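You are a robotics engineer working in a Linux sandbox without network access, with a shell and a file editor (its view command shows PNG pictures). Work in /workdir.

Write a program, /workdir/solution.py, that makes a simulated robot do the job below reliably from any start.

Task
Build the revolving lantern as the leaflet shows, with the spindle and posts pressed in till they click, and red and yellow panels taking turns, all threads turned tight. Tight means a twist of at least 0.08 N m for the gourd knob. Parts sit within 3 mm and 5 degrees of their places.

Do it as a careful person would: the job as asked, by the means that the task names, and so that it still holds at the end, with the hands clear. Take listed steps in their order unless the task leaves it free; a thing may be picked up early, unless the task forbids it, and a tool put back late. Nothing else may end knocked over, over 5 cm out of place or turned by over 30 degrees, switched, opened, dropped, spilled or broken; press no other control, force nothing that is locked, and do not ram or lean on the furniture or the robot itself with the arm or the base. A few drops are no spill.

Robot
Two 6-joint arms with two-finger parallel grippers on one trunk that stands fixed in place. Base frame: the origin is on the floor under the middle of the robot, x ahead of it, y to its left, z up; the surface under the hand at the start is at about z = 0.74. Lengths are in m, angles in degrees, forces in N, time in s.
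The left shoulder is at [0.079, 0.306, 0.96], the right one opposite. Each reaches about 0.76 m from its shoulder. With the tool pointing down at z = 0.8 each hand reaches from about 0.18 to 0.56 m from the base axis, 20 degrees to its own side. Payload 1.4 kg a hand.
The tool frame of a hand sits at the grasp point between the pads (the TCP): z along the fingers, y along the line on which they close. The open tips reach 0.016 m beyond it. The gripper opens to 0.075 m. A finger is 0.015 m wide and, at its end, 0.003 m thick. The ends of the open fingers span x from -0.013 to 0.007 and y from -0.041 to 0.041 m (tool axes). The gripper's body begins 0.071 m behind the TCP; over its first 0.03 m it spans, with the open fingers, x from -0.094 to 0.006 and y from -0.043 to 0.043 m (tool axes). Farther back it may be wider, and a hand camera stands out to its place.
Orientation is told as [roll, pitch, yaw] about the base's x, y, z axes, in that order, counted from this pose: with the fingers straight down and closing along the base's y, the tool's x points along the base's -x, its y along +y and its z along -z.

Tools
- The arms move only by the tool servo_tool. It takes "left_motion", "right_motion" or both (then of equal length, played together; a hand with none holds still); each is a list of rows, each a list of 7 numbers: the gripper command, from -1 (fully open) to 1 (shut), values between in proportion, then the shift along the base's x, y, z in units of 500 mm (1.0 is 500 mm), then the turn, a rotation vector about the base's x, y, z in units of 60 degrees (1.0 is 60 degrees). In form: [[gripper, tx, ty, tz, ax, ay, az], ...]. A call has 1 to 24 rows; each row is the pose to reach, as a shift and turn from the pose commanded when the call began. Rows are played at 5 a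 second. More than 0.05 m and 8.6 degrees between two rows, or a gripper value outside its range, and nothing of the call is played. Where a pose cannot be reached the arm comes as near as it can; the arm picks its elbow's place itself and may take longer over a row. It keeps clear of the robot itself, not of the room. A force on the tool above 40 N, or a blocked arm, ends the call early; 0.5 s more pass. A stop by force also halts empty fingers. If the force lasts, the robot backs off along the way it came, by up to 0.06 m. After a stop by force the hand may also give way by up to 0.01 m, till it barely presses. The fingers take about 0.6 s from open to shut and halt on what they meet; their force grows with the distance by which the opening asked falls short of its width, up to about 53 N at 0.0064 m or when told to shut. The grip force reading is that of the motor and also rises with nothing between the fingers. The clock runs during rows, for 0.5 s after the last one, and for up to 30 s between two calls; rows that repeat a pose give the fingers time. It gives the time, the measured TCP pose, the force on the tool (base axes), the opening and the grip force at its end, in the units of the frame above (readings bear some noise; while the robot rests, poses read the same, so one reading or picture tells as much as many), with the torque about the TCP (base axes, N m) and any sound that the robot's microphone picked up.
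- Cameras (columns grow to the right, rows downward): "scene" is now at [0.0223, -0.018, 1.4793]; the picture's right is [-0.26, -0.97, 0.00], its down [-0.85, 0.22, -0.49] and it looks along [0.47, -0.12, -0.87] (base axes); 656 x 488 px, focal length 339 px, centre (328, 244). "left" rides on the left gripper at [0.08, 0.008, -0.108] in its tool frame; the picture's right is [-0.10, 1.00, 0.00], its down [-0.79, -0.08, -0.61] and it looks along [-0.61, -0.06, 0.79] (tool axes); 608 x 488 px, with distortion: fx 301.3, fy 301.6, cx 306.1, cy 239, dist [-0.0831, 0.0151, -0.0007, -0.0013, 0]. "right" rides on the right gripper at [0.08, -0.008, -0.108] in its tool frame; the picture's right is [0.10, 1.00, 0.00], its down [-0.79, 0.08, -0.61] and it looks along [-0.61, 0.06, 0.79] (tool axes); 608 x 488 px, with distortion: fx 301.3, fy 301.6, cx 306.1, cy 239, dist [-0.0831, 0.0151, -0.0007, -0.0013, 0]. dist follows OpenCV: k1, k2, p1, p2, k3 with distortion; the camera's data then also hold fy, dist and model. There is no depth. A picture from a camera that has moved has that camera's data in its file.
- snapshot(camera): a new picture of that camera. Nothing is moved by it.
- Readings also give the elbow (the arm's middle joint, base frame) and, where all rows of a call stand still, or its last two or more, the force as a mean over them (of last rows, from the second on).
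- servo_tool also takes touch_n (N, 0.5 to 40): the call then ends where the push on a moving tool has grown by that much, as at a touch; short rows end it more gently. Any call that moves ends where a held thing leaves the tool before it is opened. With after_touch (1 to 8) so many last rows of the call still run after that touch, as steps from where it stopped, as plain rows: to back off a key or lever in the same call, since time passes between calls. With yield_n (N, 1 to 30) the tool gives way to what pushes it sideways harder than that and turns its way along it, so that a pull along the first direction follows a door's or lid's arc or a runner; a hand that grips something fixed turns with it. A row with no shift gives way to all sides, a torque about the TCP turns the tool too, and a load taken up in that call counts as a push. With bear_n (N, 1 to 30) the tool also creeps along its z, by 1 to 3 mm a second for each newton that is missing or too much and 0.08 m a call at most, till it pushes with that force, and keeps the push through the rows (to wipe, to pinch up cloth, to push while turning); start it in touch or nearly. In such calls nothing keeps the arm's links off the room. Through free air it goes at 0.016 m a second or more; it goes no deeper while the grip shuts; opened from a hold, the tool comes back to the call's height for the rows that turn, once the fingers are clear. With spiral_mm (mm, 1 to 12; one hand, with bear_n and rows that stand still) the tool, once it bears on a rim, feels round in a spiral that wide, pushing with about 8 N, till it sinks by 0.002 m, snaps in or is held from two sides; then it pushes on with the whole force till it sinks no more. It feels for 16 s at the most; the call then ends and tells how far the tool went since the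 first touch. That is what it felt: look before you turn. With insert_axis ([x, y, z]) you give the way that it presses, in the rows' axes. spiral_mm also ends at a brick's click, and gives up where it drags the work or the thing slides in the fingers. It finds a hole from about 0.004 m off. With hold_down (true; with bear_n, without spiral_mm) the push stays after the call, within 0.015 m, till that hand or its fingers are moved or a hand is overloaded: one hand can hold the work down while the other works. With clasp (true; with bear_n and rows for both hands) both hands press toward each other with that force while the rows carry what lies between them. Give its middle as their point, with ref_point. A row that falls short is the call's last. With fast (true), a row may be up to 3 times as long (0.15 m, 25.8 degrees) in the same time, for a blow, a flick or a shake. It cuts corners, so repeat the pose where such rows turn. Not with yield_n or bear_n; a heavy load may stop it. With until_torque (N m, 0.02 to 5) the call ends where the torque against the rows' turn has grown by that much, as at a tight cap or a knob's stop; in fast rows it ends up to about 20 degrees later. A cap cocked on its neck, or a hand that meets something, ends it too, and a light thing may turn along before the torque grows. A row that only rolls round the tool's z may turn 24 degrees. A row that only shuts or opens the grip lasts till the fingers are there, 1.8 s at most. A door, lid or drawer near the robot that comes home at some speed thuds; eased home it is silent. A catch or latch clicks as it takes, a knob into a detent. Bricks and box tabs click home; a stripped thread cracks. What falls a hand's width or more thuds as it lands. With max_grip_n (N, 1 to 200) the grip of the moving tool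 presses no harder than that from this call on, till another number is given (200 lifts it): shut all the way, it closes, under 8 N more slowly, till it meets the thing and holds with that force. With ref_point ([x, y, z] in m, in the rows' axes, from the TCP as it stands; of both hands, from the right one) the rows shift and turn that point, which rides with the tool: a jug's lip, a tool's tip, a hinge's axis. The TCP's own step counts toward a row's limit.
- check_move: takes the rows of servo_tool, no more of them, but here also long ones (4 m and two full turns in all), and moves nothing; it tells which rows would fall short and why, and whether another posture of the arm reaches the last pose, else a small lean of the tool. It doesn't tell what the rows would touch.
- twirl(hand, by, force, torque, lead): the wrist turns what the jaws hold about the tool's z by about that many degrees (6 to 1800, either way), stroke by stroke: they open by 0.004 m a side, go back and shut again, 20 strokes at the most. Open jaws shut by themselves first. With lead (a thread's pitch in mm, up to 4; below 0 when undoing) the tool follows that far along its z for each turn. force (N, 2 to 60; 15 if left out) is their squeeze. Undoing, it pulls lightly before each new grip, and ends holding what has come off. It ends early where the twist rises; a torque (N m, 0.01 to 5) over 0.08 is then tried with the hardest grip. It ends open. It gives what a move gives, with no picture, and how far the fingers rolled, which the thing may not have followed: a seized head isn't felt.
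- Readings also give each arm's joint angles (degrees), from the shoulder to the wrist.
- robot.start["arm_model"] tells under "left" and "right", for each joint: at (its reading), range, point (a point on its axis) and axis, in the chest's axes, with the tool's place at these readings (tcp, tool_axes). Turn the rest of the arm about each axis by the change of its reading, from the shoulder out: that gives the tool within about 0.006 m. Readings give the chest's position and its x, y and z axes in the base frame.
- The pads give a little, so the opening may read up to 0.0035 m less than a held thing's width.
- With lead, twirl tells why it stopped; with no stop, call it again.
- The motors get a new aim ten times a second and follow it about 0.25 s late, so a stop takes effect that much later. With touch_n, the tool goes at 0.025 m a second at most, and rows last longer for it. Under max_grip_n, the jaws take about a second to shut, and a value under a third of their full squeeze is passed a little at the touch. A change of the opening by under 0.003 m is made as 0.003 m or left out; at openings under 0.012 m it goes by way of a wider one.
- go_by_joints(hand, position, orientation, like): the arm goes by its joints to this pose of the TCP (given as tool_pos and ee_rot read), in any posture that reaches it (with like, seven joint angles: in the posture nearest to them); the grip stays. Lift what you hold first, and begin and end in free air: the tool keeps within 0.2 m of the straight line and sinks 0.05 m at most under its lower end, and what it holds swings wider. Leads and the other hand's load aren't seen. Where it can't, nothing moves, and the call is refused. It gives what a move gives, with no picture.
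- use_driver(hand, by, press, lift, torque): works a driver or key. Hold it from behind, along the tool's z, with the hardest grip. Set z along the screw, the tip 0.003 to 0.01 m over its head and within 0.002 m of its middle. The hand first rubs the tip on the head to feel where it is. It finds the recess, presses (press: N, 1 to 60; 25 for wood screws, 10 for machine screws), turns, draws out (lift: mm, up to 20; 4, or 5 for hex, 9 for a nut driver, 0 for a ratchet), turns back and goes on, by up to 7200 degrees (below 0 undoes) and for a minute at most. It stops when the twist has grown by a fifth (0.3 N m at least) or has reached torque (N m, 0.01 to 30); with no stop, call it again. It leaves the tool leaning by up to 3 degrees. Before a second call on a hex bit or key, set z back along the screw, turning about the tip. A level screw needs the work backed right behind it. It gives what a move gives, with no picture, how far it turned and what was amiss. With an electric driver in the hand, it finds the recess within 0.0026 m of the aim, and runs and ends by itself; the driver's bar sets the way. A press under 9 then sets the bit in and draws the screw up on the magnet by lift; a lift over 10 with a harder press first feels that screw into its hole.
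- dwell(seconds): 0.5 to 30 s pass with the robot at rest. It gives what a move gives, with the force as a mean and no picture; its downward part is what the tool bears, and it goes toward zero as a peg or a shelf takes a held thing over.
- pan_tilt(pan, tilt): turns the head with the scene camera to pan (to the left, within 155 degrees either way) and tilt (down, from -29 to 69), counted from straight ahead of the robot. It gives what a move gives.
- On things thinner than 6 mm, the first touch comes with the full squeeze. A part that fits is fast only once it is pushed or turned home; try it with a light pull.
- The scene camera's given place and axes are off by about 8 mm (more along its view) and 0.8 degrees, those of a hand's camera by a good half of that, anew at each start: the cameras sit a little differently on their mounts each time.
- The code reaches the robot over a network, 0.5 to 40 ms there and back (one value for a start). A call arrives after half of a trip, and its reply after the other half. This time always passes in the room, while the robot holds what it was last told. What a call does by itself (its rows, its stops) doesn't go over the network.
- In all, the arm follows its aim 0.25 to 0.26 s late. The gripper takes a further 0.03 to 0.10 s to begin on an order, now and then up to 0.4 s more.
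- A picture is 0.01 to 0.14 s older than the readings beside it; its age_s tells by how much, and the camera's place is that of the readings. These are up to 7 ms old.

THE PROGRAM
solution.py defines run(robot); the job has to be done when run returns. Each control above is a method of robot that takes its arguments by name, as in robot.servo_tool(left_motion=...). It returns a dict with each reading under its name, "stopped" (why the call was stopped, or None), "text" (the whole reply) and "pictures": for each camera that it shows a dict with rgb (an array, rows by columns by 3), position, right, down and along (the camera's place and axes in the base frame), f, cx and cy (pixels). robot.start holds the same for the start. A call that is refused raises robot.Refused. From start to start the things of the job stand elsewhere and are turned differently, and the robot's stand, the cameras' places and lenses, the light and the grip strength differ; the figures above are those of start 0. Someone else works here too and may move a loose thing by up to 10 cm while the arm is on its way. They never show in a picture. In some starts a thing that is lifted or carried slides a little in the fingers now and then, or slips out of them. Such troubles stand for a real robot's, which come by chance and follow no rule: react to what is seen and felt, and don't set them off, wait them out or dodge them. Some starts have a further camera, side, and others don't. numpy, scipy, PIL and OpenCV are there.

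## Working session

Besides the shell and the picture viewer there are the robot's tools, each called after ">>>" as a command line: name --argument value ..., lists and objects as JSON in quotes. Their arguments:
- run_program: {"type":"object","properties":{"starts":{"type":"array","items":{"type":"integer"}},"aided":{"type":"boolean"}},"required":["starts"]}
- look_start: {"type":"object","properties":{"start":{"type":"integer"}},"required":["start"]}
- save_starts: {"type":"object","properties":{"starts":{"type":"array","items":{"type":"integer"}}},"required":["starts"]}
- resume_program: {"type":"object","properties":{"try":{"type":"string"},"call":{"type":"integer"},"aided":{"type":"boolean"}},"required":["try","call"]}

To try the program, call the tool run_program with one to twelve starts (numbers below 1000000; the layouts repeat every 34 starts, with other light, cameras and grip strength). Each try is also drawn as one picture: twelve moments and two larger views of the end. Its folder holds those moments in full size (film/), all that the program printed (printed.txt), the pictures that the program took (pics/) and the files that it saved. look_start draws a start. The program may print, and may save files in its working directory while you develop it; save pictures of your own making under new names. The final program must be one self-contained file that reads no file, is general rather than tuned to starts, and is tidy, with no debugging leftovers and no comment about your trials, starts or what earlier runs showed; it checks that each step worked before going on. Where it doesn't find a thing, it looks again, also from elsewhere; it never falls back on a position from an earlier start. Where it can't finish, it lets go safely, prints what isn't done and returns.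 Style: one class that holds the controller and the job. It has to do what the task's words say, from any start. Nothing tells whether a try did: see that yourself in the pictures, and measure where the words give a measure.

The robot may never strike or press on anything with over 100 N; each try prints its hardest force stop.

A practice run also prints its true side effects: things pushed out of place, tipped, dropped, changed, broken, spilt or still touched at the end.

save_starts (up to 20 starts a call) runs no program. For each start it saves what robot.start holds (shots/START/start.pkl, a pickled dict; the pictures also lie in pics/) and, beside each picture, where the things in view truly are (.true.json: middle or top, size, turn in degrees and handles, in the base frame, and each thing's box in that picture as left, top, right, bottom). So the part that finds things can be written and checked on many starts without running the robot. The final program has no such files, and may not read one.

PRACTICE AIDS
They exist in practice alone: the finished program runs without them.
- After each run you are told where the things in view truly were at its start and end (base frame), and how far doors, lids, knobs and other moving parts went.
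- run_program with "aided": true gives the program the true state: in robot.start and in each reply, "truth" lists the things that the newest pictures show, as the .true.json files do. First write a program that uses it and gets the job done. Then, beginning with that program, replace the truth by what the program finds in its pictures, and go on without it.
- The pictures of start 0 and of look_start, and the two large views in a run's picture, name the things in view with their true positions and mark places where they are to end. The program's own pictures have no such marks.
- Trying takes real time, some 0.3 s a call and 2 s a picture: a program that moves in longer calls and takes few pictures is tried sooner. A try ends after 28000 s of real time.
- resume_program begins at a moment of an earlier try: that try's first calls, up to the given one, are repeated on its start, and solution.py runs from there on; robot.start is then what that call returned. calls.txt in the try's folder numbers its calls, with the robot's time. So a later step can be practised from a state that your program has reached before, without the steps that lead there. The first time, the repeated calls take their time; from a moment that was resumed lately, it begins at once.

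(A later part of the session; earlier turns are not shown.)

```bash
cd /workdir && awk '/MARK post 3/{p=1} p' runs/031_start373/log.txt | cut -c1-200 | head -120
```

```text
=== MARK post 3 call 188 t 187.1
PLAN post 4 1 0.0s cost 1.5 left [513.54 313.86 873.68  -5.25  -9.07 -60.01] [230.33 -24.58 886.19  -3.98  -9.52 -45.43]
PLAN post 4 1 0.0s cost 1.5 left [513.54 313.86 873.68  -5.25  -9.07 -60.01] [230.33 -24.58 886.19  -3.98  -9.52 -45.43]
  #189 t190.3  l 11rows g30 d[109.5 391.5 -14.9] r[ 10.5   4.5 -14.6] -> [515.3 322.6 925. ] F[2.4, 0.0, 0.7] M[0.03, -0.04, 0.03] w30.2  
LOOK #190 left 0.23s tool[ 0.23  0.03  0.19  0.01  0.05 -0.03]  all 0.77 base:0.82/378(0.9) crown:0.94/493(0.7) postrack:0.59/162(0.6) post4:0.59/109(0.7)
  #191 t191.2  l 1rows g30 d[-0.2 -2.1 -3.5] r[-0.1 -0.4 -1.3] -> [513.4 320.2 920.8] F[2.8, -0.1, 0.6] M[0.05, 0.06, 0.01] w30.2  
  #192 t192.0  l 1rows g30 d[ 1.  -0.6  2.3] r[ 0.  -0.5 -0.2] -> [514.1 319.6 922.3] F[-0.7, 1.1, -0.2] M[0.03, 0.0, 0.03] w30.2  
  #193 t192.9  l 2rows g30 d[  0.4  -0.3 -44.7] r[-0.1 -0.3 -0.1] -> [515.7 319.2 880.8] F[0.2, 0.7, 1.1] M[0.0, 0.02, -0.02] w30.2  
LOOK #194 left 0.23s tool[-0.01 -0.   -0.09  0.05 -0.08  0.  ]  all 0.73 base:0.81/381(0.2) crown:0.91/508(0.1) postrack:0.62/170(0.2) post4:0.51/126(0.2)
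  #195 t193.8  l 1rows g30 d[-1.   0.3 -5.5] r[-0.1  0.3 -0.5] -> [514.2 319.7 876. ] F[6.2, 1.2, 0.4] M[0.04, 0.07, 0.04] w30.2  
  #196 t194.8  l 1rows g0 d[0. 0. 0.] r[0. 0. 0.] -> [514.  319.4 875.7] F[0.1, -0.4, 0.3] M[0.0, -0.03, 0.0] w17.2  
  #197 t195.9  l 3rows g0 d[-0.2 -0.1 29.9] r[-0.   0.1 -0.4] -> [513.6 318.7 902. ] F[-1.1, 0.1, -1.2] M[-0.03, 0.04, 0.0] w17.2  
  #198 t197.5  r 5rows g75 d[-41.8   0.9  15.5] r[ 4.9 -0.2 28.8] -> [ 262.5 -204.3  903.5] F[-0.6, -0.2, -0.1] M[0.01, 0.01, 0.02] w74.9  
  #199 t201.1  l 15rows g0 d[-286.6 -347.1   21.5] r[-2.4  2.2 16.5] -> [227.3 -28.8 928.3] F[1.0, -0.1, 1.1] M[0.03, 0.04, -0.06] w17.2  
LOOK #201 left 0.50s tool[-0.95  0.09 -1.04 -0.03 -0.07 -0.05] grip[ 1.9  -0.15 -1.19 -0.06  0.07  0.02] all 0.70 base:0.74/853(0.4) postrack:0.96/48(1.4) panelrack:0.72/32(1.5) post4:0.65/212(2.4)
  #202 t202.3  l 1rows g0 d[  0.7  -0.  -14. ] r[0.  0.3 0.1] -> [227.7 -29.4 914.6] F[1.4, -1.6, 0.6] M[0.05, 0.03, -0.02] w17.2  
LOOK #204 left 0.46s tool[-0.11 -0.16 -0.01  0.    0.07  0.04] grip[ 0.34  0.02 -0.39 -0.04 -0.21  0.02] all 0.70 base:0.73/857(0.3) postrack:0.93/28(0.2) panelrack:0.77/26(0.1) post4:0.64/201(0.4)
  #205 t203.5  l 1rows g0 d[ 0.7  0.7 -6.3] r[0.1 0.5 0.3] -> [228.1 -28.5 907.9] F[-0.5, 0.1, 0.5] M[0.01, 0.0, -0.06] w17.2  
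  #206 t204.2  l 1rows g0 d[ 0.3 -0.  -0. ] r[-0.2  0.  -0.2] -> [228.2 -28.4 908.1] F[-0.7, -0.2, 0.1] M[0.01, -0.01, 0.0] w17.2  
  #207 t204.9  l 1rows g0 d[ 0.2 -0.1 -0.2] r[-0.2  0.  -0.2] -> [228.9 -28.  906. ] F[0.1, 0.3, -0.6] M[0.03, 0.02, 0.03] w17.2  
  #208 t206.3  l 4rows g0 d[ -0.5  -0.5 -11.5] r[ 0.1 -0.3 -0.2] -> [228.9 -28.2 896.2] F[0.4, -0.5, -0.3] M[0.04, 0.01, 0.02] w17.2  
rel post 4 [ 0.24  0.12  5.55 -0.06  0.17 -0.13] seen 0.64
  #209 t207.2  l 2rows g0 d[-0.1 -0.  -8.2] r[ 0.  0. -0.] -> [227.8 -28.8 892.4] F[-0.6, 2.3, 4.0] M[0.12, 0.06, -0.02] w17.2  
  #211 t208.9  l 6rows g0 d[-3.7  8.9 -8. ] r[2.8 1.1 0. ] -> [227.3 -28.5 892.1] F[0.7, -1.2, 5.3] M[0.0, 0.04, -0.05] w17.2  
  #213 t210.6  l 5rows g0 d[-2.6  6.2 -9.1] r[ 1.8  0.7 -0. ] -> [227.4 -28.3 891.4] F[1.6, -2.9, 10.3] M[0.02, 0.05, -0.1] w17.2  
  #215 t212.1  l 5rows g0 d[-2.8  6.5 -9.2] r[ 1.8  0.7 -0. ] -> [227.2 -27.7 890.6] F[-0.8, -0.5, 14.0] M[-0.01, 0.01, -0.02] w17.2  
  #217 t213.6  l 5rows g0 d[-2.9  6.7 -9. ] r[ 1.8  0.7 -0. ] -> [228.3 -27.4 889.2] F[-0.7, 0.4, 16.7] M[0.01, -0.06, 0.02] w17.2  {'heard': 'snap'}
rel post 4 [ 0.02  2.16 -1.35  0.44  0.14 -0.17] seen 0.64
  #218 t214.5  l 2rows g0 d[ 12.1 -28.4  39.3] r[-8.3 -3.4  0.1] -> [229.3 -28.  891.3] F[-3.6, 3.6, -2.2] M[-0.18, -0.2, 0.01] w17.2  
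  #219 t215.5  l 1rows g30 d[0. 0. 0.] r[0. 0. 0.] -> [228.5 -28.6 891.4] F[-0.6, 0.2, 0.7] M[-0.04, 0.02, 0.05] w30.2  
  #220 t216.4  l 2rows g30 d[ 0.8  0.3 55.8] r[ 0.1 -0.1 -0.1] -> [229.6 -28.  943.3] F[-2.6, 2.9, -1.8] M[-0.03, -0.02, 0.03] w30.2  
LOOK #222 left 0.37s tool[-0.   -0.53  0.37  0.06  0.01  0.08]  all 0.70 base:0.74/832(0.4) postrack:0.93/70(0.6) panelrack:0.75/36(1.1) post4:0.61/204(0.3)
released post 4 [-0.36 -0.06  0.07 -0.39  0.07 -0.63] seen 0.61
=== MARK post 4 call 222 t 216.4
PLAN post 5 1 0.0s cost 0.9 left [512.05 354.31 872.84 -10.54 -18.12 -59.79] [380.28  15.   885.44  -8.02 -18.97 -45.49]
PLAN post 5 1 0.0s cost 0.9 left [512.05 354.31 872.84 -10.54 -18.12 -59.79] [380.28  15.   885.44  -8.02 -18.97 -45.49]
  #223 t219.9  l 13rows g30 d[283.8 390.  -14.3] r[ -5.7  -8.6 -14.4] -> [512.1 362.2 933.3] F[-1.2, -1.1, -0.9] M[0.02, 0.0, 0.02] w30.2  
LOOK #224 left 0.21s tool[ 0.05 -0.03  0.01  0.04  0.04 -0.03]  all 0.79 base:0.84/372(0.9) crown:0.92/475(0.3) postrack:0.70/171(1.1) panelrack:0.67/15(0.3) post5:0.60/129(1.1)
  #225 t220.9  l 1rows g30 d[ 1.3  0.2 -7.8] r[ 0.  -0.1 -0.3] -> [513.8 362.  925.8] F[4.8, 1.7, 1.2] M[-0.05, 0.06, 0.04] w30.2  
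  #226 t221.7  l 1rows g30 d[ 0.1  0.2 -1.7] r[ 0.   0.2 -0.1] -> [514.6 362.5 924.9] F[4.3, 0.8, 1.7] M[-0.03, 0.04, 0.04] w30.2  
  #227 t222.8  l 3rows g30 d[ -0.7  -0.4 -46.9] r[ 0.  -0.1  0. ] -> [515.2 362.2 877.8] F[6.7, 2.2, 0.0] M[-0.01, 0.01, -0.06] w30.2  
LOOK #228 left 0.21s tool[ 0.01 -0.01  0.13  0.05 -0.03  0.01]  all 0.78 base:0.80/372(0.8) crown:0.91/544(0.1) postrack:0.76/173(0.4) post5:0.52/143(0.5)
  #229 t223.8  l 1rows g30 d[-1.1  0.4 -2.9] r[0.  0.2 0. ] -> [512.7 362.5 872.8] F[0.3, -0.6, -1.0] M[0.02, -0.03, 0.03] w30.2  
  #230 t224.5  l 1rows g30 d[0.9 0.  1.7] r[ 0.1 -0.1  0.1] -> [513.  362.  873.4] F[-0.8, -0.1, -0.5] M[0.0, -0.02, -0.01] w30.2  
  #231 t225.4  l 1rows g0 d[0. 0. 0.] r[0. 0. 0.] -> [513.6 362.6 875. ] F[-1.4, 0.0, 0.0] M[0.0, -0.02, -0.01] w17.2  
  #232 t226.5  l 3rows g0 d[ 0.6  0.6 31.2] r[ 0. -0.  0.] -> [513.4 362.6 902.1] F[2.2, 1.3, -0.4] M[-0.01, -0.02, 0.0] w16.9  
  #233 t228.3  r 6rows g75 d[ 64.9 -30.1  -5.2] r[ -4.   -0.  -37.6] -> [ 328.6 -234.8  900.5] F[1.1, -0.3, 2.0] M[0.01, 0.03, 0.05] w74.9  
  #234 t231.3  l 12rows g0 d[-133.7 -348.5   19.8] r[-2.2  1.2 14.9] -> [387.1  18.2 923.8] F[1.7, 1.2, 0.1] M[0.06, -0.08, -0.02] w16.9  
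LOOK #236 left 0.48s tool[-0.59  0.89  0.41 -0.17  0.07 -0.04] grip[ 0.57  0.17 -0.71 -0.7   0.28  0.27] all 0.63 base:0.65/728(0.4) postrack:0.89/94(2.6) panelrack:0.70/218(1.8) post5:0.49/171(3.2)
  #237 t232.5  l 1rows g0 d[ -4.7  -2.5 -10.8] r[-1.4  1.2 -0.1] -> [386.3  17.2 918.1] F[1.0, 0.6, 1.1] M[0.15, -0.13, -0.03] w17.2  
SLID post 5 [-0.89  0.1  -0.99 -1.18  1.02  0.4 ]
LOOK #239 left 0.49s tool[-0.17  0.34 -0.05 -0.11  0.09 -0.07] grip[-0.21  0.13 -0.94 -1.66  2.89  0.55] all 0.63 base:0.67/727(0.3) postrack:0.91/79(0.9) panelrack:0.64/224(2.1) post5:0.43/174(8.1)
  #240 t233.7  l 1rows g0 d[-6.5 -3.4 -9. ] r[-3.9  0.9 -0.7] -> [384.2  18.4 911.7] F[6.1, -1.4, 3.2] M[0.29, -0.1, -0.07] w17.2  
  #241 t234.4  l 1rows g0 d[-4.7 -4.2 -3. ] r[-1.1  1.2 -0.6] -> [385.1  17.1 911.3] F[2.8, 2.0, 3.7] M[0.39, -0.2, 0.03] w17.2  
  #242 t235.3  l 1rows g0 d[-5.5 -3.2 -2.7] r[-0.6  1.4 -0.5] -> [385.2  16.7 910.9] F[-1.6, 5.6, 2.8] M[0.45, -0.43, 0.08] w17.2  
  #243 t236.0  l 1rows g0 d[-5.5 -2.9 -2.4] r[-0.4  1.4 -0.4] -> [385.   16.3 911.2] F[2.1, 4.5, 4.6] M[0.49, -0.36, 0.03] w17.2  
  #244 t237.5  l 5rows g0 d[ -5.5  -2.6 -15.6] r[-0.4  1.4 -0.2] -> [391.3   6.3 910.6] F[4.1, 2.5, 8.1] M[0.61, -0.34, -0.03] w17.4  
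rel post 5 [ 17.67 -15.94  19.8   -2.68  -3.06  -0.04] seen 0.43
  #245 t238.4  l 2rows g0 d[-0. -0. -4.] r[0. 0. 0.] -> [394.    3.9 910.3] F[3.8, 3.9, 8.7] M[0.61, -0.34, 0.0] w17.4  
rel post 5 [ 20.96 -20.53  19.54  -3.39  -3.63   0.  ] seen 0.43
  #246 t239.1  l 1rows g0 d[ 0.2  0.  21. ] r[-0. -0. -0.] -> [387.2   8.5 911.8] F[0.3, 5.1, -0.3] M[0.36, -0.57, 0.0] w17.4  
SLID post 5 [ 2.43  0.12  0.47 -0.94 -1.05  0.41]
LOOK #248 left 0.44s tool[-0.01  1.05 -0.2  -0.3  -0.02 -0.12] grip[ 3.07  0.24  1.35 -1.27 -2.27  0.54] all 0.62 base:0.67/687(0.8) postrack:0.64/28(0.8) panelrack:0.67/217(0.6) post5:0.27/161(5.8)
  #249 t240.3  l 1rows g0 d[-6.4  0.3 -2.1] r[ 1.5  4.7 -0.7] -> [389.3   6.7 911. ] F[1.8, 3.6, 2.1] M[0.41, -0.68, 0.01] w17.4  
  #250 t241.0  l 1rows g0 d[-8.2  2.4 -1. ] r[0.3 2.2 0.1] -> [385.5   8.1 911. ] F[4.0, 1.7, 3.6] M[0.48, -0.75, 0.06] w17.7  
  #251 t241.8  l 1rows g0 d[-5.1  1.3 -1. ] r[0.2 1.2 0.2] -> [384.1   8.8 911.1] F[5.2, 1.4, 5.0] M[0.55, -0.74, 0.0] w17.7  
  #252 t242.5  l 1rows g0 d[-4.   0.7 -1.1] r[0.2 0.9 0.2] -> [382.5   9.7 911.1] F[6.4, 3.3, 6.0] M[0.54, -0.79, -0.04] w17.9  
  #253 t243.8  l 4rows g0 d[ -3.   -0.1 -14.1] r[ 0.2  0.4 -0.3] -> [381.7   8.3 910.4] F[6.2, 3.4, 12.3] M[0.72, -0.62, 0.07] w17.9  
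rel post 5 [ 4.17 -4.83 17.67 -1.25 -0.84  0.44] seen 0.27
  #254 t244.7  l 2rows g0 d[-0.1 -0.  -4. ] r[-0.  0. -0.] -> [381.7   8.2 910.2] F[5.3, 3.3, 13.5] M[0.79, -0.59, 0.01] w17.9  
rel post 5 [ 4.29 -5.11 17.46 -1.34 -0.89  0.44] seen 0.27
  #255 t245.5  l 1rows g0 d[ 1.6 -0.2 21. ] r[ 0. -0.  0.] -> [359.5   9.1 912. ] F[0.9, 5.0, 4.7] M[0.42, -0.61, -0.01] w17.7  
SLID post 5 [-0.98  0.23  3.67  0.27  2.48 -0.09]
LOOK #257 left 1.19s tool[-4.08 11.37 -1.82 -0.    0.01  1.75] grip[-1.59  0.34  4.22  0.26  2.72 -0.1 ] all 0.55 base:0.66/724(14.6) postrack:0.18/28(0.6) panelrack:0.65/202(5.4) post5:0.23/151(12.8)
  #258 t247.3  l 1rows g0 d[-10.7  -5.7  -0.2] r[-0.2 -4.5  6.1] -> [349.3   6.1 912.2] F[6.5, 1.9, 6.4] M[0.47, -0.36, -0.07] w17.7  
  #259 t248.1  l 1rows g0 d[ 2.9 -2.1 -0. ] r[-1.  -1.2 -0.5] -> [349.    6.2 912. ] F[2.7, 4.0, 7.1] M[0.53, -0.28, 0.03] w17.7  
  #260 t248.8  l 1rows g0 d[ 3.2 -2.2  0.1] r[-0.8 -1.1 -0.4] -> [349.3   6.1 912.1] F[2.9, 3.8, 7.5] M[0.64, -0.31, 0.12] w17.7  
  #261 t249.5  l 1rows g0 d[ 2.9 -2.1  0. ] r[-0.4 -0.7 -0.1] -> [350.3   4.3 912.3] F[3.2, 3.5, 8.5] M[0.6, -0.22, 0.13] w17.7  
  #262 t250.8  l 4rows g0 d[  2.5  -0.2 -13. ] r[-0.2 -0.4 -0.2] -> [358.1  -2.4 912. ] F[3.2, 1.8, 11.3] M[0.68, -0.26, 0.11] w17.7  
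rel post 5 [  6.12 -12.36  16.88  -1.89  -1.    -0.18] seen 0.23
  #263 t251.8  l 2rows g0 d[ 0.1  0.2 -3.9] r[ 0. -0. -0.] -> [365.1  -7.7 911.7] F[2.2, 2.7, 10.0] M[0.64, -0.28, 0.0] w17.7  
rel post 5 [ 13.15 -24.98  16.51  -4.06  -2.24  -0.31] seen 0.23
  #264 t252.5  l 1rows g0 d[-2.1  0.6 20.8] r[-0.   0.1  0.1] -> [360.   -3.6 913.4] F[3.0, 3.6, 2.2] M[0.41, -0.49, -0.01] w17.7  
LOOK #266 left 0.49s tool[-0.11  0.91  1.06  0.15  0.01  0.07] grip[-0.94  0.07  0.02  0.04  0.22 -0.03] all 0.60 base:0.64/707(2.9) postrack:0.43/28(1.6) panelrack:0.64/217(2.8) post5:0.20/147(1.3)
  #267 t253.7  l 1rows g0 d[-11.    5.9  -1. ] r[1.7 1.4 0.8] -> [351.7   0.6 913.3] F[1.4, 2.4, 3.5] M[0.43, -0.62, 0.05] w17.7  
  #268 t254.4  l 1rows g0 d[-3.5  2.7 -0.3] r[0.6 0.7 0.5] -> [349.    2.3 913.5] F[3.8, 1.5, 5.3] M[0.4, -0.55, -0.06] w17.7  
  #269 t255.2  l 1rows g0 d[-1.4  1.3 -0.4] r[0.1 0.3 0.1] -> [347.3   3.7 913.3] F[6.0, 2.8, 5.6] M[0.45, -0.47, -0.05] w17.7  
  #270 t255.9  l 1rows g0 d[-0.   0.2 -0.3] r[0.1 0.3 0. ] -> [347.3   3.9 913.2] F[3.2, 2.1, 5.0] M[0.39, -0.54, 0.01] w17.7  
  #271 t257.2  l 4rows g0 d[ -0.4   0.1 -13.1] r[0.1 0.2 0. ] -> [347.6   3.2 912.4] F[4.6, 2.1, 11.0] M[0.62, -0.43, -0.05] w17.7  
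rel post 5 [ 0.61 -0.52 16.61 -0.37 -0.21  0.15] seen 0.20
  #272 t258.1  l 2rows g0 d[-0.1  0.  -4. ] r[ 0.  0. -0.] -> [349.3   1.4 912.2] F[3.9, 2.2, 10.6] M[0.64, -0.41, -0.01] w17.7  
rel post 5 [ 2.21 -4.14 16.37 -0.96 -0.43  0.24] seen 0.20
  #273 t258.9  l 1rows g0 d[ 0.3 -2.  20.9] r[-0. -0. -0.] -> [338.8  10.4 913.2] F[3.1, 2.2, 2.8] M[0.57, -0.46, 0.12] w17.7  
SLID post 5 [-4.2   0.11  1.18 -0.01 -3.75 -0.01]
LOOK #275 left 0.52s tool[ 0.31  0.17 -0.32 -0.06 -0.01 -0.08] grip[-4.23  0.15  1.5  -0.01 -3.79 -0.01] all 0.63 base:0.68/801(1.0) postrack:0.92/145(9.8) panelrack:0.63/222(1.0) post5:0.22/130(12.5)
  #276 t260.2  l 1rows g0 d[ 3.2 -4.8 -1.2] r[ 1.1  1.1 -0.7] -> [341.5   6.9 912.9] F[0.1, 5.2, 4.8] M[0.52, -0.49, 0.04] w17.7  
  #277 t260.9  l 1rows g0 d[ 1.8 -2.4 -0.1] r[-0.5 -0.5 -0.3] -> [341.9   6.2 913. ] F[1.1, 5.1, 4.7] M[0.51, -0.47, 0.05] w17.7  
  #278 t261.6  l 1rows g0 d[ 1.4 -1.8 -0.2] r[-0.5 -0.5 -0.2] -> [341.8   5.  913.1] F[4.6, 3.6, 6.4] M[0.62, -0.36, 0.05] w17.7  
  #279 t262.4  l 1rows g0 d[ 1.5 -0.8 -0.3] r[-0.4 -0.2 -0.1] -> [341.9   5.1 912.9] F[1.6, 4.0, 5.5] M[0.55, -0.4, 0.09] w17.7  
  #280 t263.7  l 4rows g0 d[  0.9  -1.  -13. ] r[-0.4 -0.2 -0.1] -> [349.3  -4.3 913. ] F[1.3, 4.5, 10.5] M[0.64, -0.39, 0.04] w17.7  
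rel post 5 [  4.   -15.96  17.56  -2.44  -0.98  -0.55] seen 0.22
  #281 t264.6  l 2rows g0 d[-0.1  0.  -4. ] r[-0.  0.  0.] -> [351.1  -6.2 913. ] F[1.9, 3.5, 11.8] M[0.75, -0.33, 0.13] w17.7  
rel post 5 [  6.17 -20.49  17.7   -3.36  -1.42  -0.56] seen 0.22
TROUBLE the post 5 does not go in ['mount', 'enter']
=== MARK trouble call 281 t 264.6
  #282 t265.8  l 3rows g0 d[ 9.7 -9.8 52. ] r[-2.8 -2.4 -0.1] -> [331.5 -16.5 934.7] F[-0.2, 1.6, -0.9] M[0.01, -0.13, 0.02] w16.6  
  #283 t266.7  l 2rows g0 d[-1.8 -1.3 32.2] r[-0.3  0.9 -0.6] -> [332.1 -16.3 963. ] F[1.1, 2.1, -0.6] M[0.11, -0.17, -0.01] w16.6  
  #284 t267.6  l 2rows g0 d[ 2.4  1.  33.6] r[ 0.2  0.  -0.1] -> [333.6 -15.1 998.4] F[-1.7, 2.5, -2.7] M[0.16, -0.22, 0.06] w16.6  
  #285 t268.5  l 2rows g0 d[ 2.1  1.  35.1] r[ 0.1 -0.  -0.2] -> [ 334.8  -15.4 1034.4] F[-1.3, 2.7, -1.3] M[0.12, -0.18, -0.02] w16.6  
  #286 t270.4  r 6rows g75 d[-62.5  18.7   2.9] r[ 1.6  0.8 34.2] -> [ 264.9 -217.1  901.4] F[-3.0, -0.2, -1.3] M[0.01, -0.04, -0.03] w74.9  
  #287 t272.1  l 6rows g0 d[  10.2   20.1 -107.5] r[ 4.6 -3.9  2.9] -> [337.8  -3.5 931.4] F[3.9, -1.5, 2.4] M[0.07, 0.06, -0.03] w16.6  
SLID post 5 [ 9.04  0.11 -0.46 -0.71  0.62  0.31]
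LOOK #289 left 0.51s tool[ 0.93 -2.88 -0.15  0.32  0.1  -0.11] grip[ 8.17  0.2   0.45 -0.92 -1.09  0.39] all 0.63 base:0.68/628(1.4) postrack:0.84/95(1.4) panelrack:0.60/35(1.2) post5:0.29/160(7.1)
  #290 t273.4  l 1rows g0 d[10.   1.1 -9.1] r[1.4 0.3 1. ] -> [346.6  -5.4 930.6] F[-3.0, 1.8, 2.0] M[0.06, 0.06, -0.01] w16.6  
LOOK #292 left 0.49s tool[-0.08 -1.51 -0.22  0.19 -0.04  0.02] grip[ 1.26 -0.12  1.19  0.14  1.34 -0.06] all 0.64 base:0.70/596(0.9) postrack:0.89/98(1.1) panelrack:0.54/37(2.2) post5:0.32/167(4.5)
  #293 t274.6  l 1rows g0 d[  5.6   7.4 -11.1] r[ 1.1 -1.2  0.8] -> [362.2 -10.  928.9] F[2.6, -1.9, 7.1] M[0.06, 0.14, 0.04] w16.6  
  #294 t275.3  l 1rows g0 d[-7.2 10.7 -9.2] r[3.  1.4 0.1] -> [362.3 -10.5 928.3] F[1.5, -1.9, 8.2] M[-0.11, 0.08, 0.0] w16.6  
  #295 t276.0  l 1rows g0 d[-7.3 11.1 -8.8] r[2.9 1.6 0.1] -> [360.9  -8.5 927.7] F[1.9, -2.8, 11.0] M[-0.14, 0.14, 0.02] w16.4  
  #296 t276.7  l 1rows g0 d[-6.2  9.5 -8.3] r[ 2.7  1.5 -0.1] -> [360.8  -6.9 927.2] F[1.3, -3.1, 13.1] M[-0.17, 0.19, -0.01] w16.4  
  #297 t278.6  l 7rows g0 d[ -6.6   8.3 -20.7] r[ 2.2  1.7 -0.1] -> [374.3  -9.4 921.7] F[2.7, -1.7, 15.7] M[-0.15, 0.21, 0.02] w16.6  
```

View /workdir/runs/031_start373/film.png

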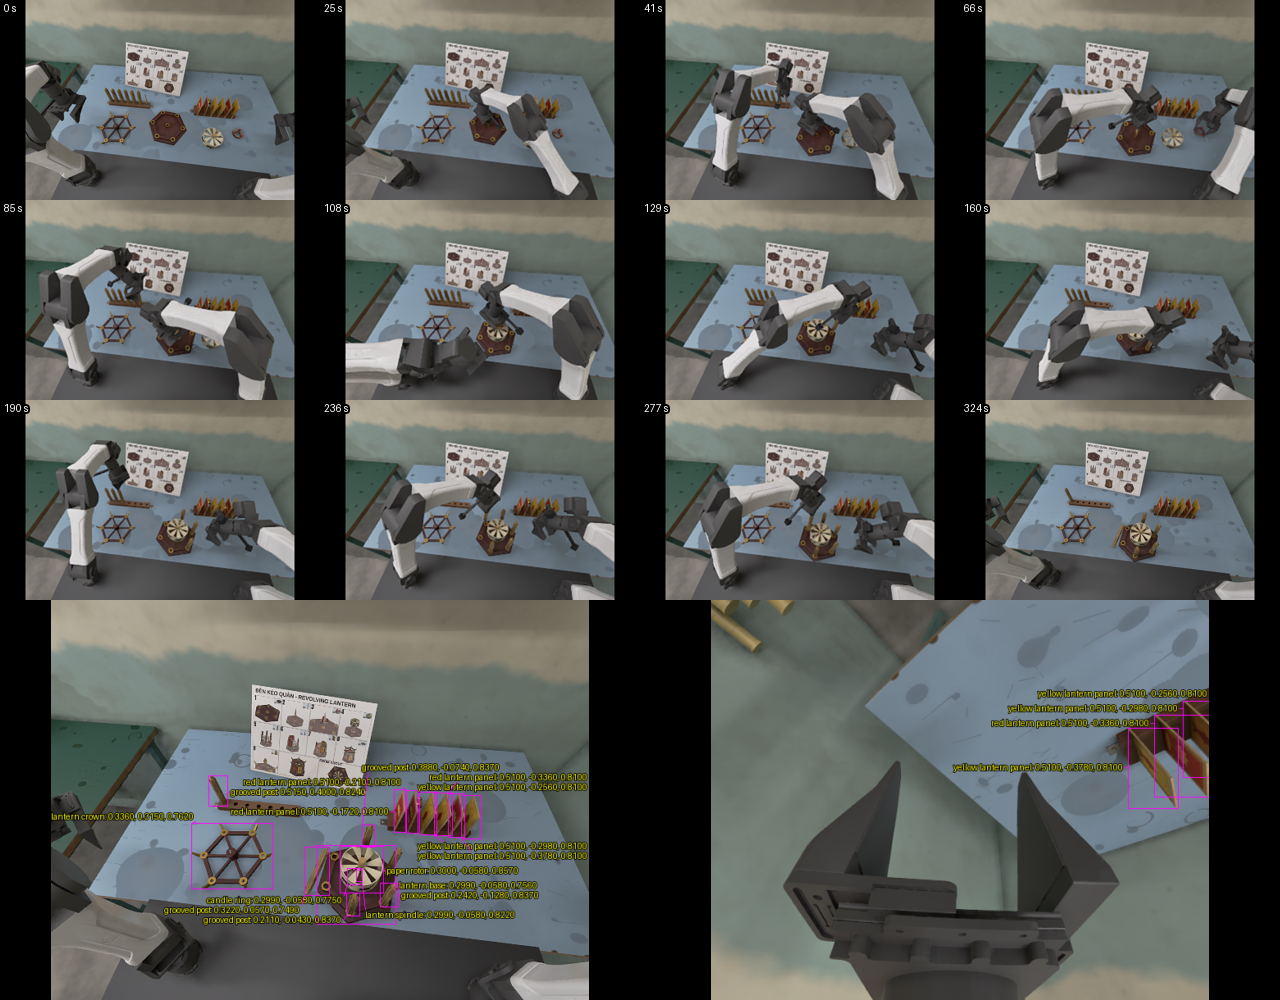

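```bash
cd /workdir; wc -l src/*.py; cat src/a_head.py
```

```text
  111 src/a_head.py
  455 src/c_vision.py
  137 src/d_parts.py
  310 src/e_arm.py
 1004 src/f_job.py
 2017 total
"""Builds the revolving lantern: spindle, candle ring, rotor, posts, panels, crown and knob.

The arms' readings are only roughly true, so every grasp and every fit is steered by the
cameras: solid models of the parts and of the fingers are fitted to the edges in the pictures.
"""
from itertools import accumulate, permutations
from types import SimpleNamespace as Record

import cv2
import numpy as np
from scipy.linalg import block_diag
from scipy.ndimage import maximum_filter
from scipy.sparse.csgraph import dijkstra
from scipy.spatial.transform import Rotation

TABLE = 0.74
MM = 1e-3
DEG = np.pi / 180
UP = np.array([0.0, 0.0, 1.0])
SIDE = {"left": 1, "right": -1}


# ---------------------------------------------------------------- poses

def shift(x=0.0, y=0.0, z=0.0):
    """The pose of a shift. Like most helpers here, it also takes arrays of values."""
    offsets = np.stack(np.broadcast_arrays(x, y, z), -1)
    pose = np.tile(np.eye(4), offsets.shape[:-1] + (1, 1))
    pose[..., :3, 3] = offsets
    return pose


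def turn(x=0.0, y=0.0, z=0.0):
    """The pose of a rotation vector, given in degrees."""
    vectors = np.stack(np.broadcast_arrays(x, y, z), -1) * DEG
    pose = np.tile(np.eye(4), vectors.shape[:-1] + (1, 1))
    matrices = Rotation.from_rotvec(vectors.reshape(-1, 3)).as_matrix()
    pose[..., :3, :3] = matrices.reshape(vectors.shape + (3,))
    return pose


def inverse(pose):
    return np.linalg.inv(pose)


def carry(pose, points):
    """Points that are given in a pose's own axes, in the axes of its parent."""
    moved = np.asarray(points) @ np.swapaxes(pose[..., :3, :3], -1, -2)
    return moved + (pose[:3, 3] if pose.ndim == 2 else pose[..., None, :3, 3])


def from_twist(twist):
    return shift(*twist.T[:3]) @ turn(*(twist.T[3:] / DEG))


def to_twist(pose):
    return np.r_[pose[:3, 3], Rotation.from_matrix(pose[:3, :3]).as_rotvec()]


def step_between(start, end):
    """The shift (m) and the turn (degrees) from one pose to another, in the base's axes."""
    rotation = Rotation.from_matrix(end[:3, :3] @ start[:3, :3].T)
    return np.array([end[:3, 3] - start[:3, 3], rotation.as_rotvec() / DEG])


def stepped(pose, step):
    return shift(*(pose[:3, 3] + step[0])) @ turn(*step[1]) @ shift(*-pose[:3, 3]) @ pose


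def blend(start, end, shares):
    """Poses on the straight way between two poses."""
    offset, rotation = step_between(start, end)
    poses = turn(*np.multiply.outer(rotation, shares)) @ start
    poses[..., :3, 3] = start[:3, 3] + np.multiply.outer(shares, offset)
    return poses


def heading(pose):
    """Where the pose's x axis points, in degrees about the vertical."""
    return np.arctan2(pose[..., 1, 0], pose[..., 0, 0]) / DEG


def lean(pose):
    """The angle between the pose's z axis and the vertical, in degrees."""
    return np.arccos(np.clip(pose[..., 2, 2], -1, 1)) / DEG


def wrap(angle, period=360):
    return (angle + period / 2) % period - period / 2


def spread(place, angle):
    """Six standard deviations from millimetres and degrees (one or three values each)."""
    return np.r_[np.broadcast_to(place, 3) * MM, np.broadcast_to(angle, 3) * DEG]


def doubt_of(place, angle):
    return np.diag(spread(place, angle) ** 2)


def grid(*values):
    """Every combination of these values, as one flat array for each."""
    return [axis.ravel() for axis in np.meshgrid(*map(np.atleast_1d, values), indexing="ij")]


FINGERS_DOWN = turn(y=180)


def tool_pose(point, yaw=0.0, pitch=0.0):
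    """A hand at a point; a negative pitch points its fingers ahead along the yaw."""
    return shift(*point) @ turn(z=yaw) @ turn(y=pitch) @ FINGERS_DOWN
```

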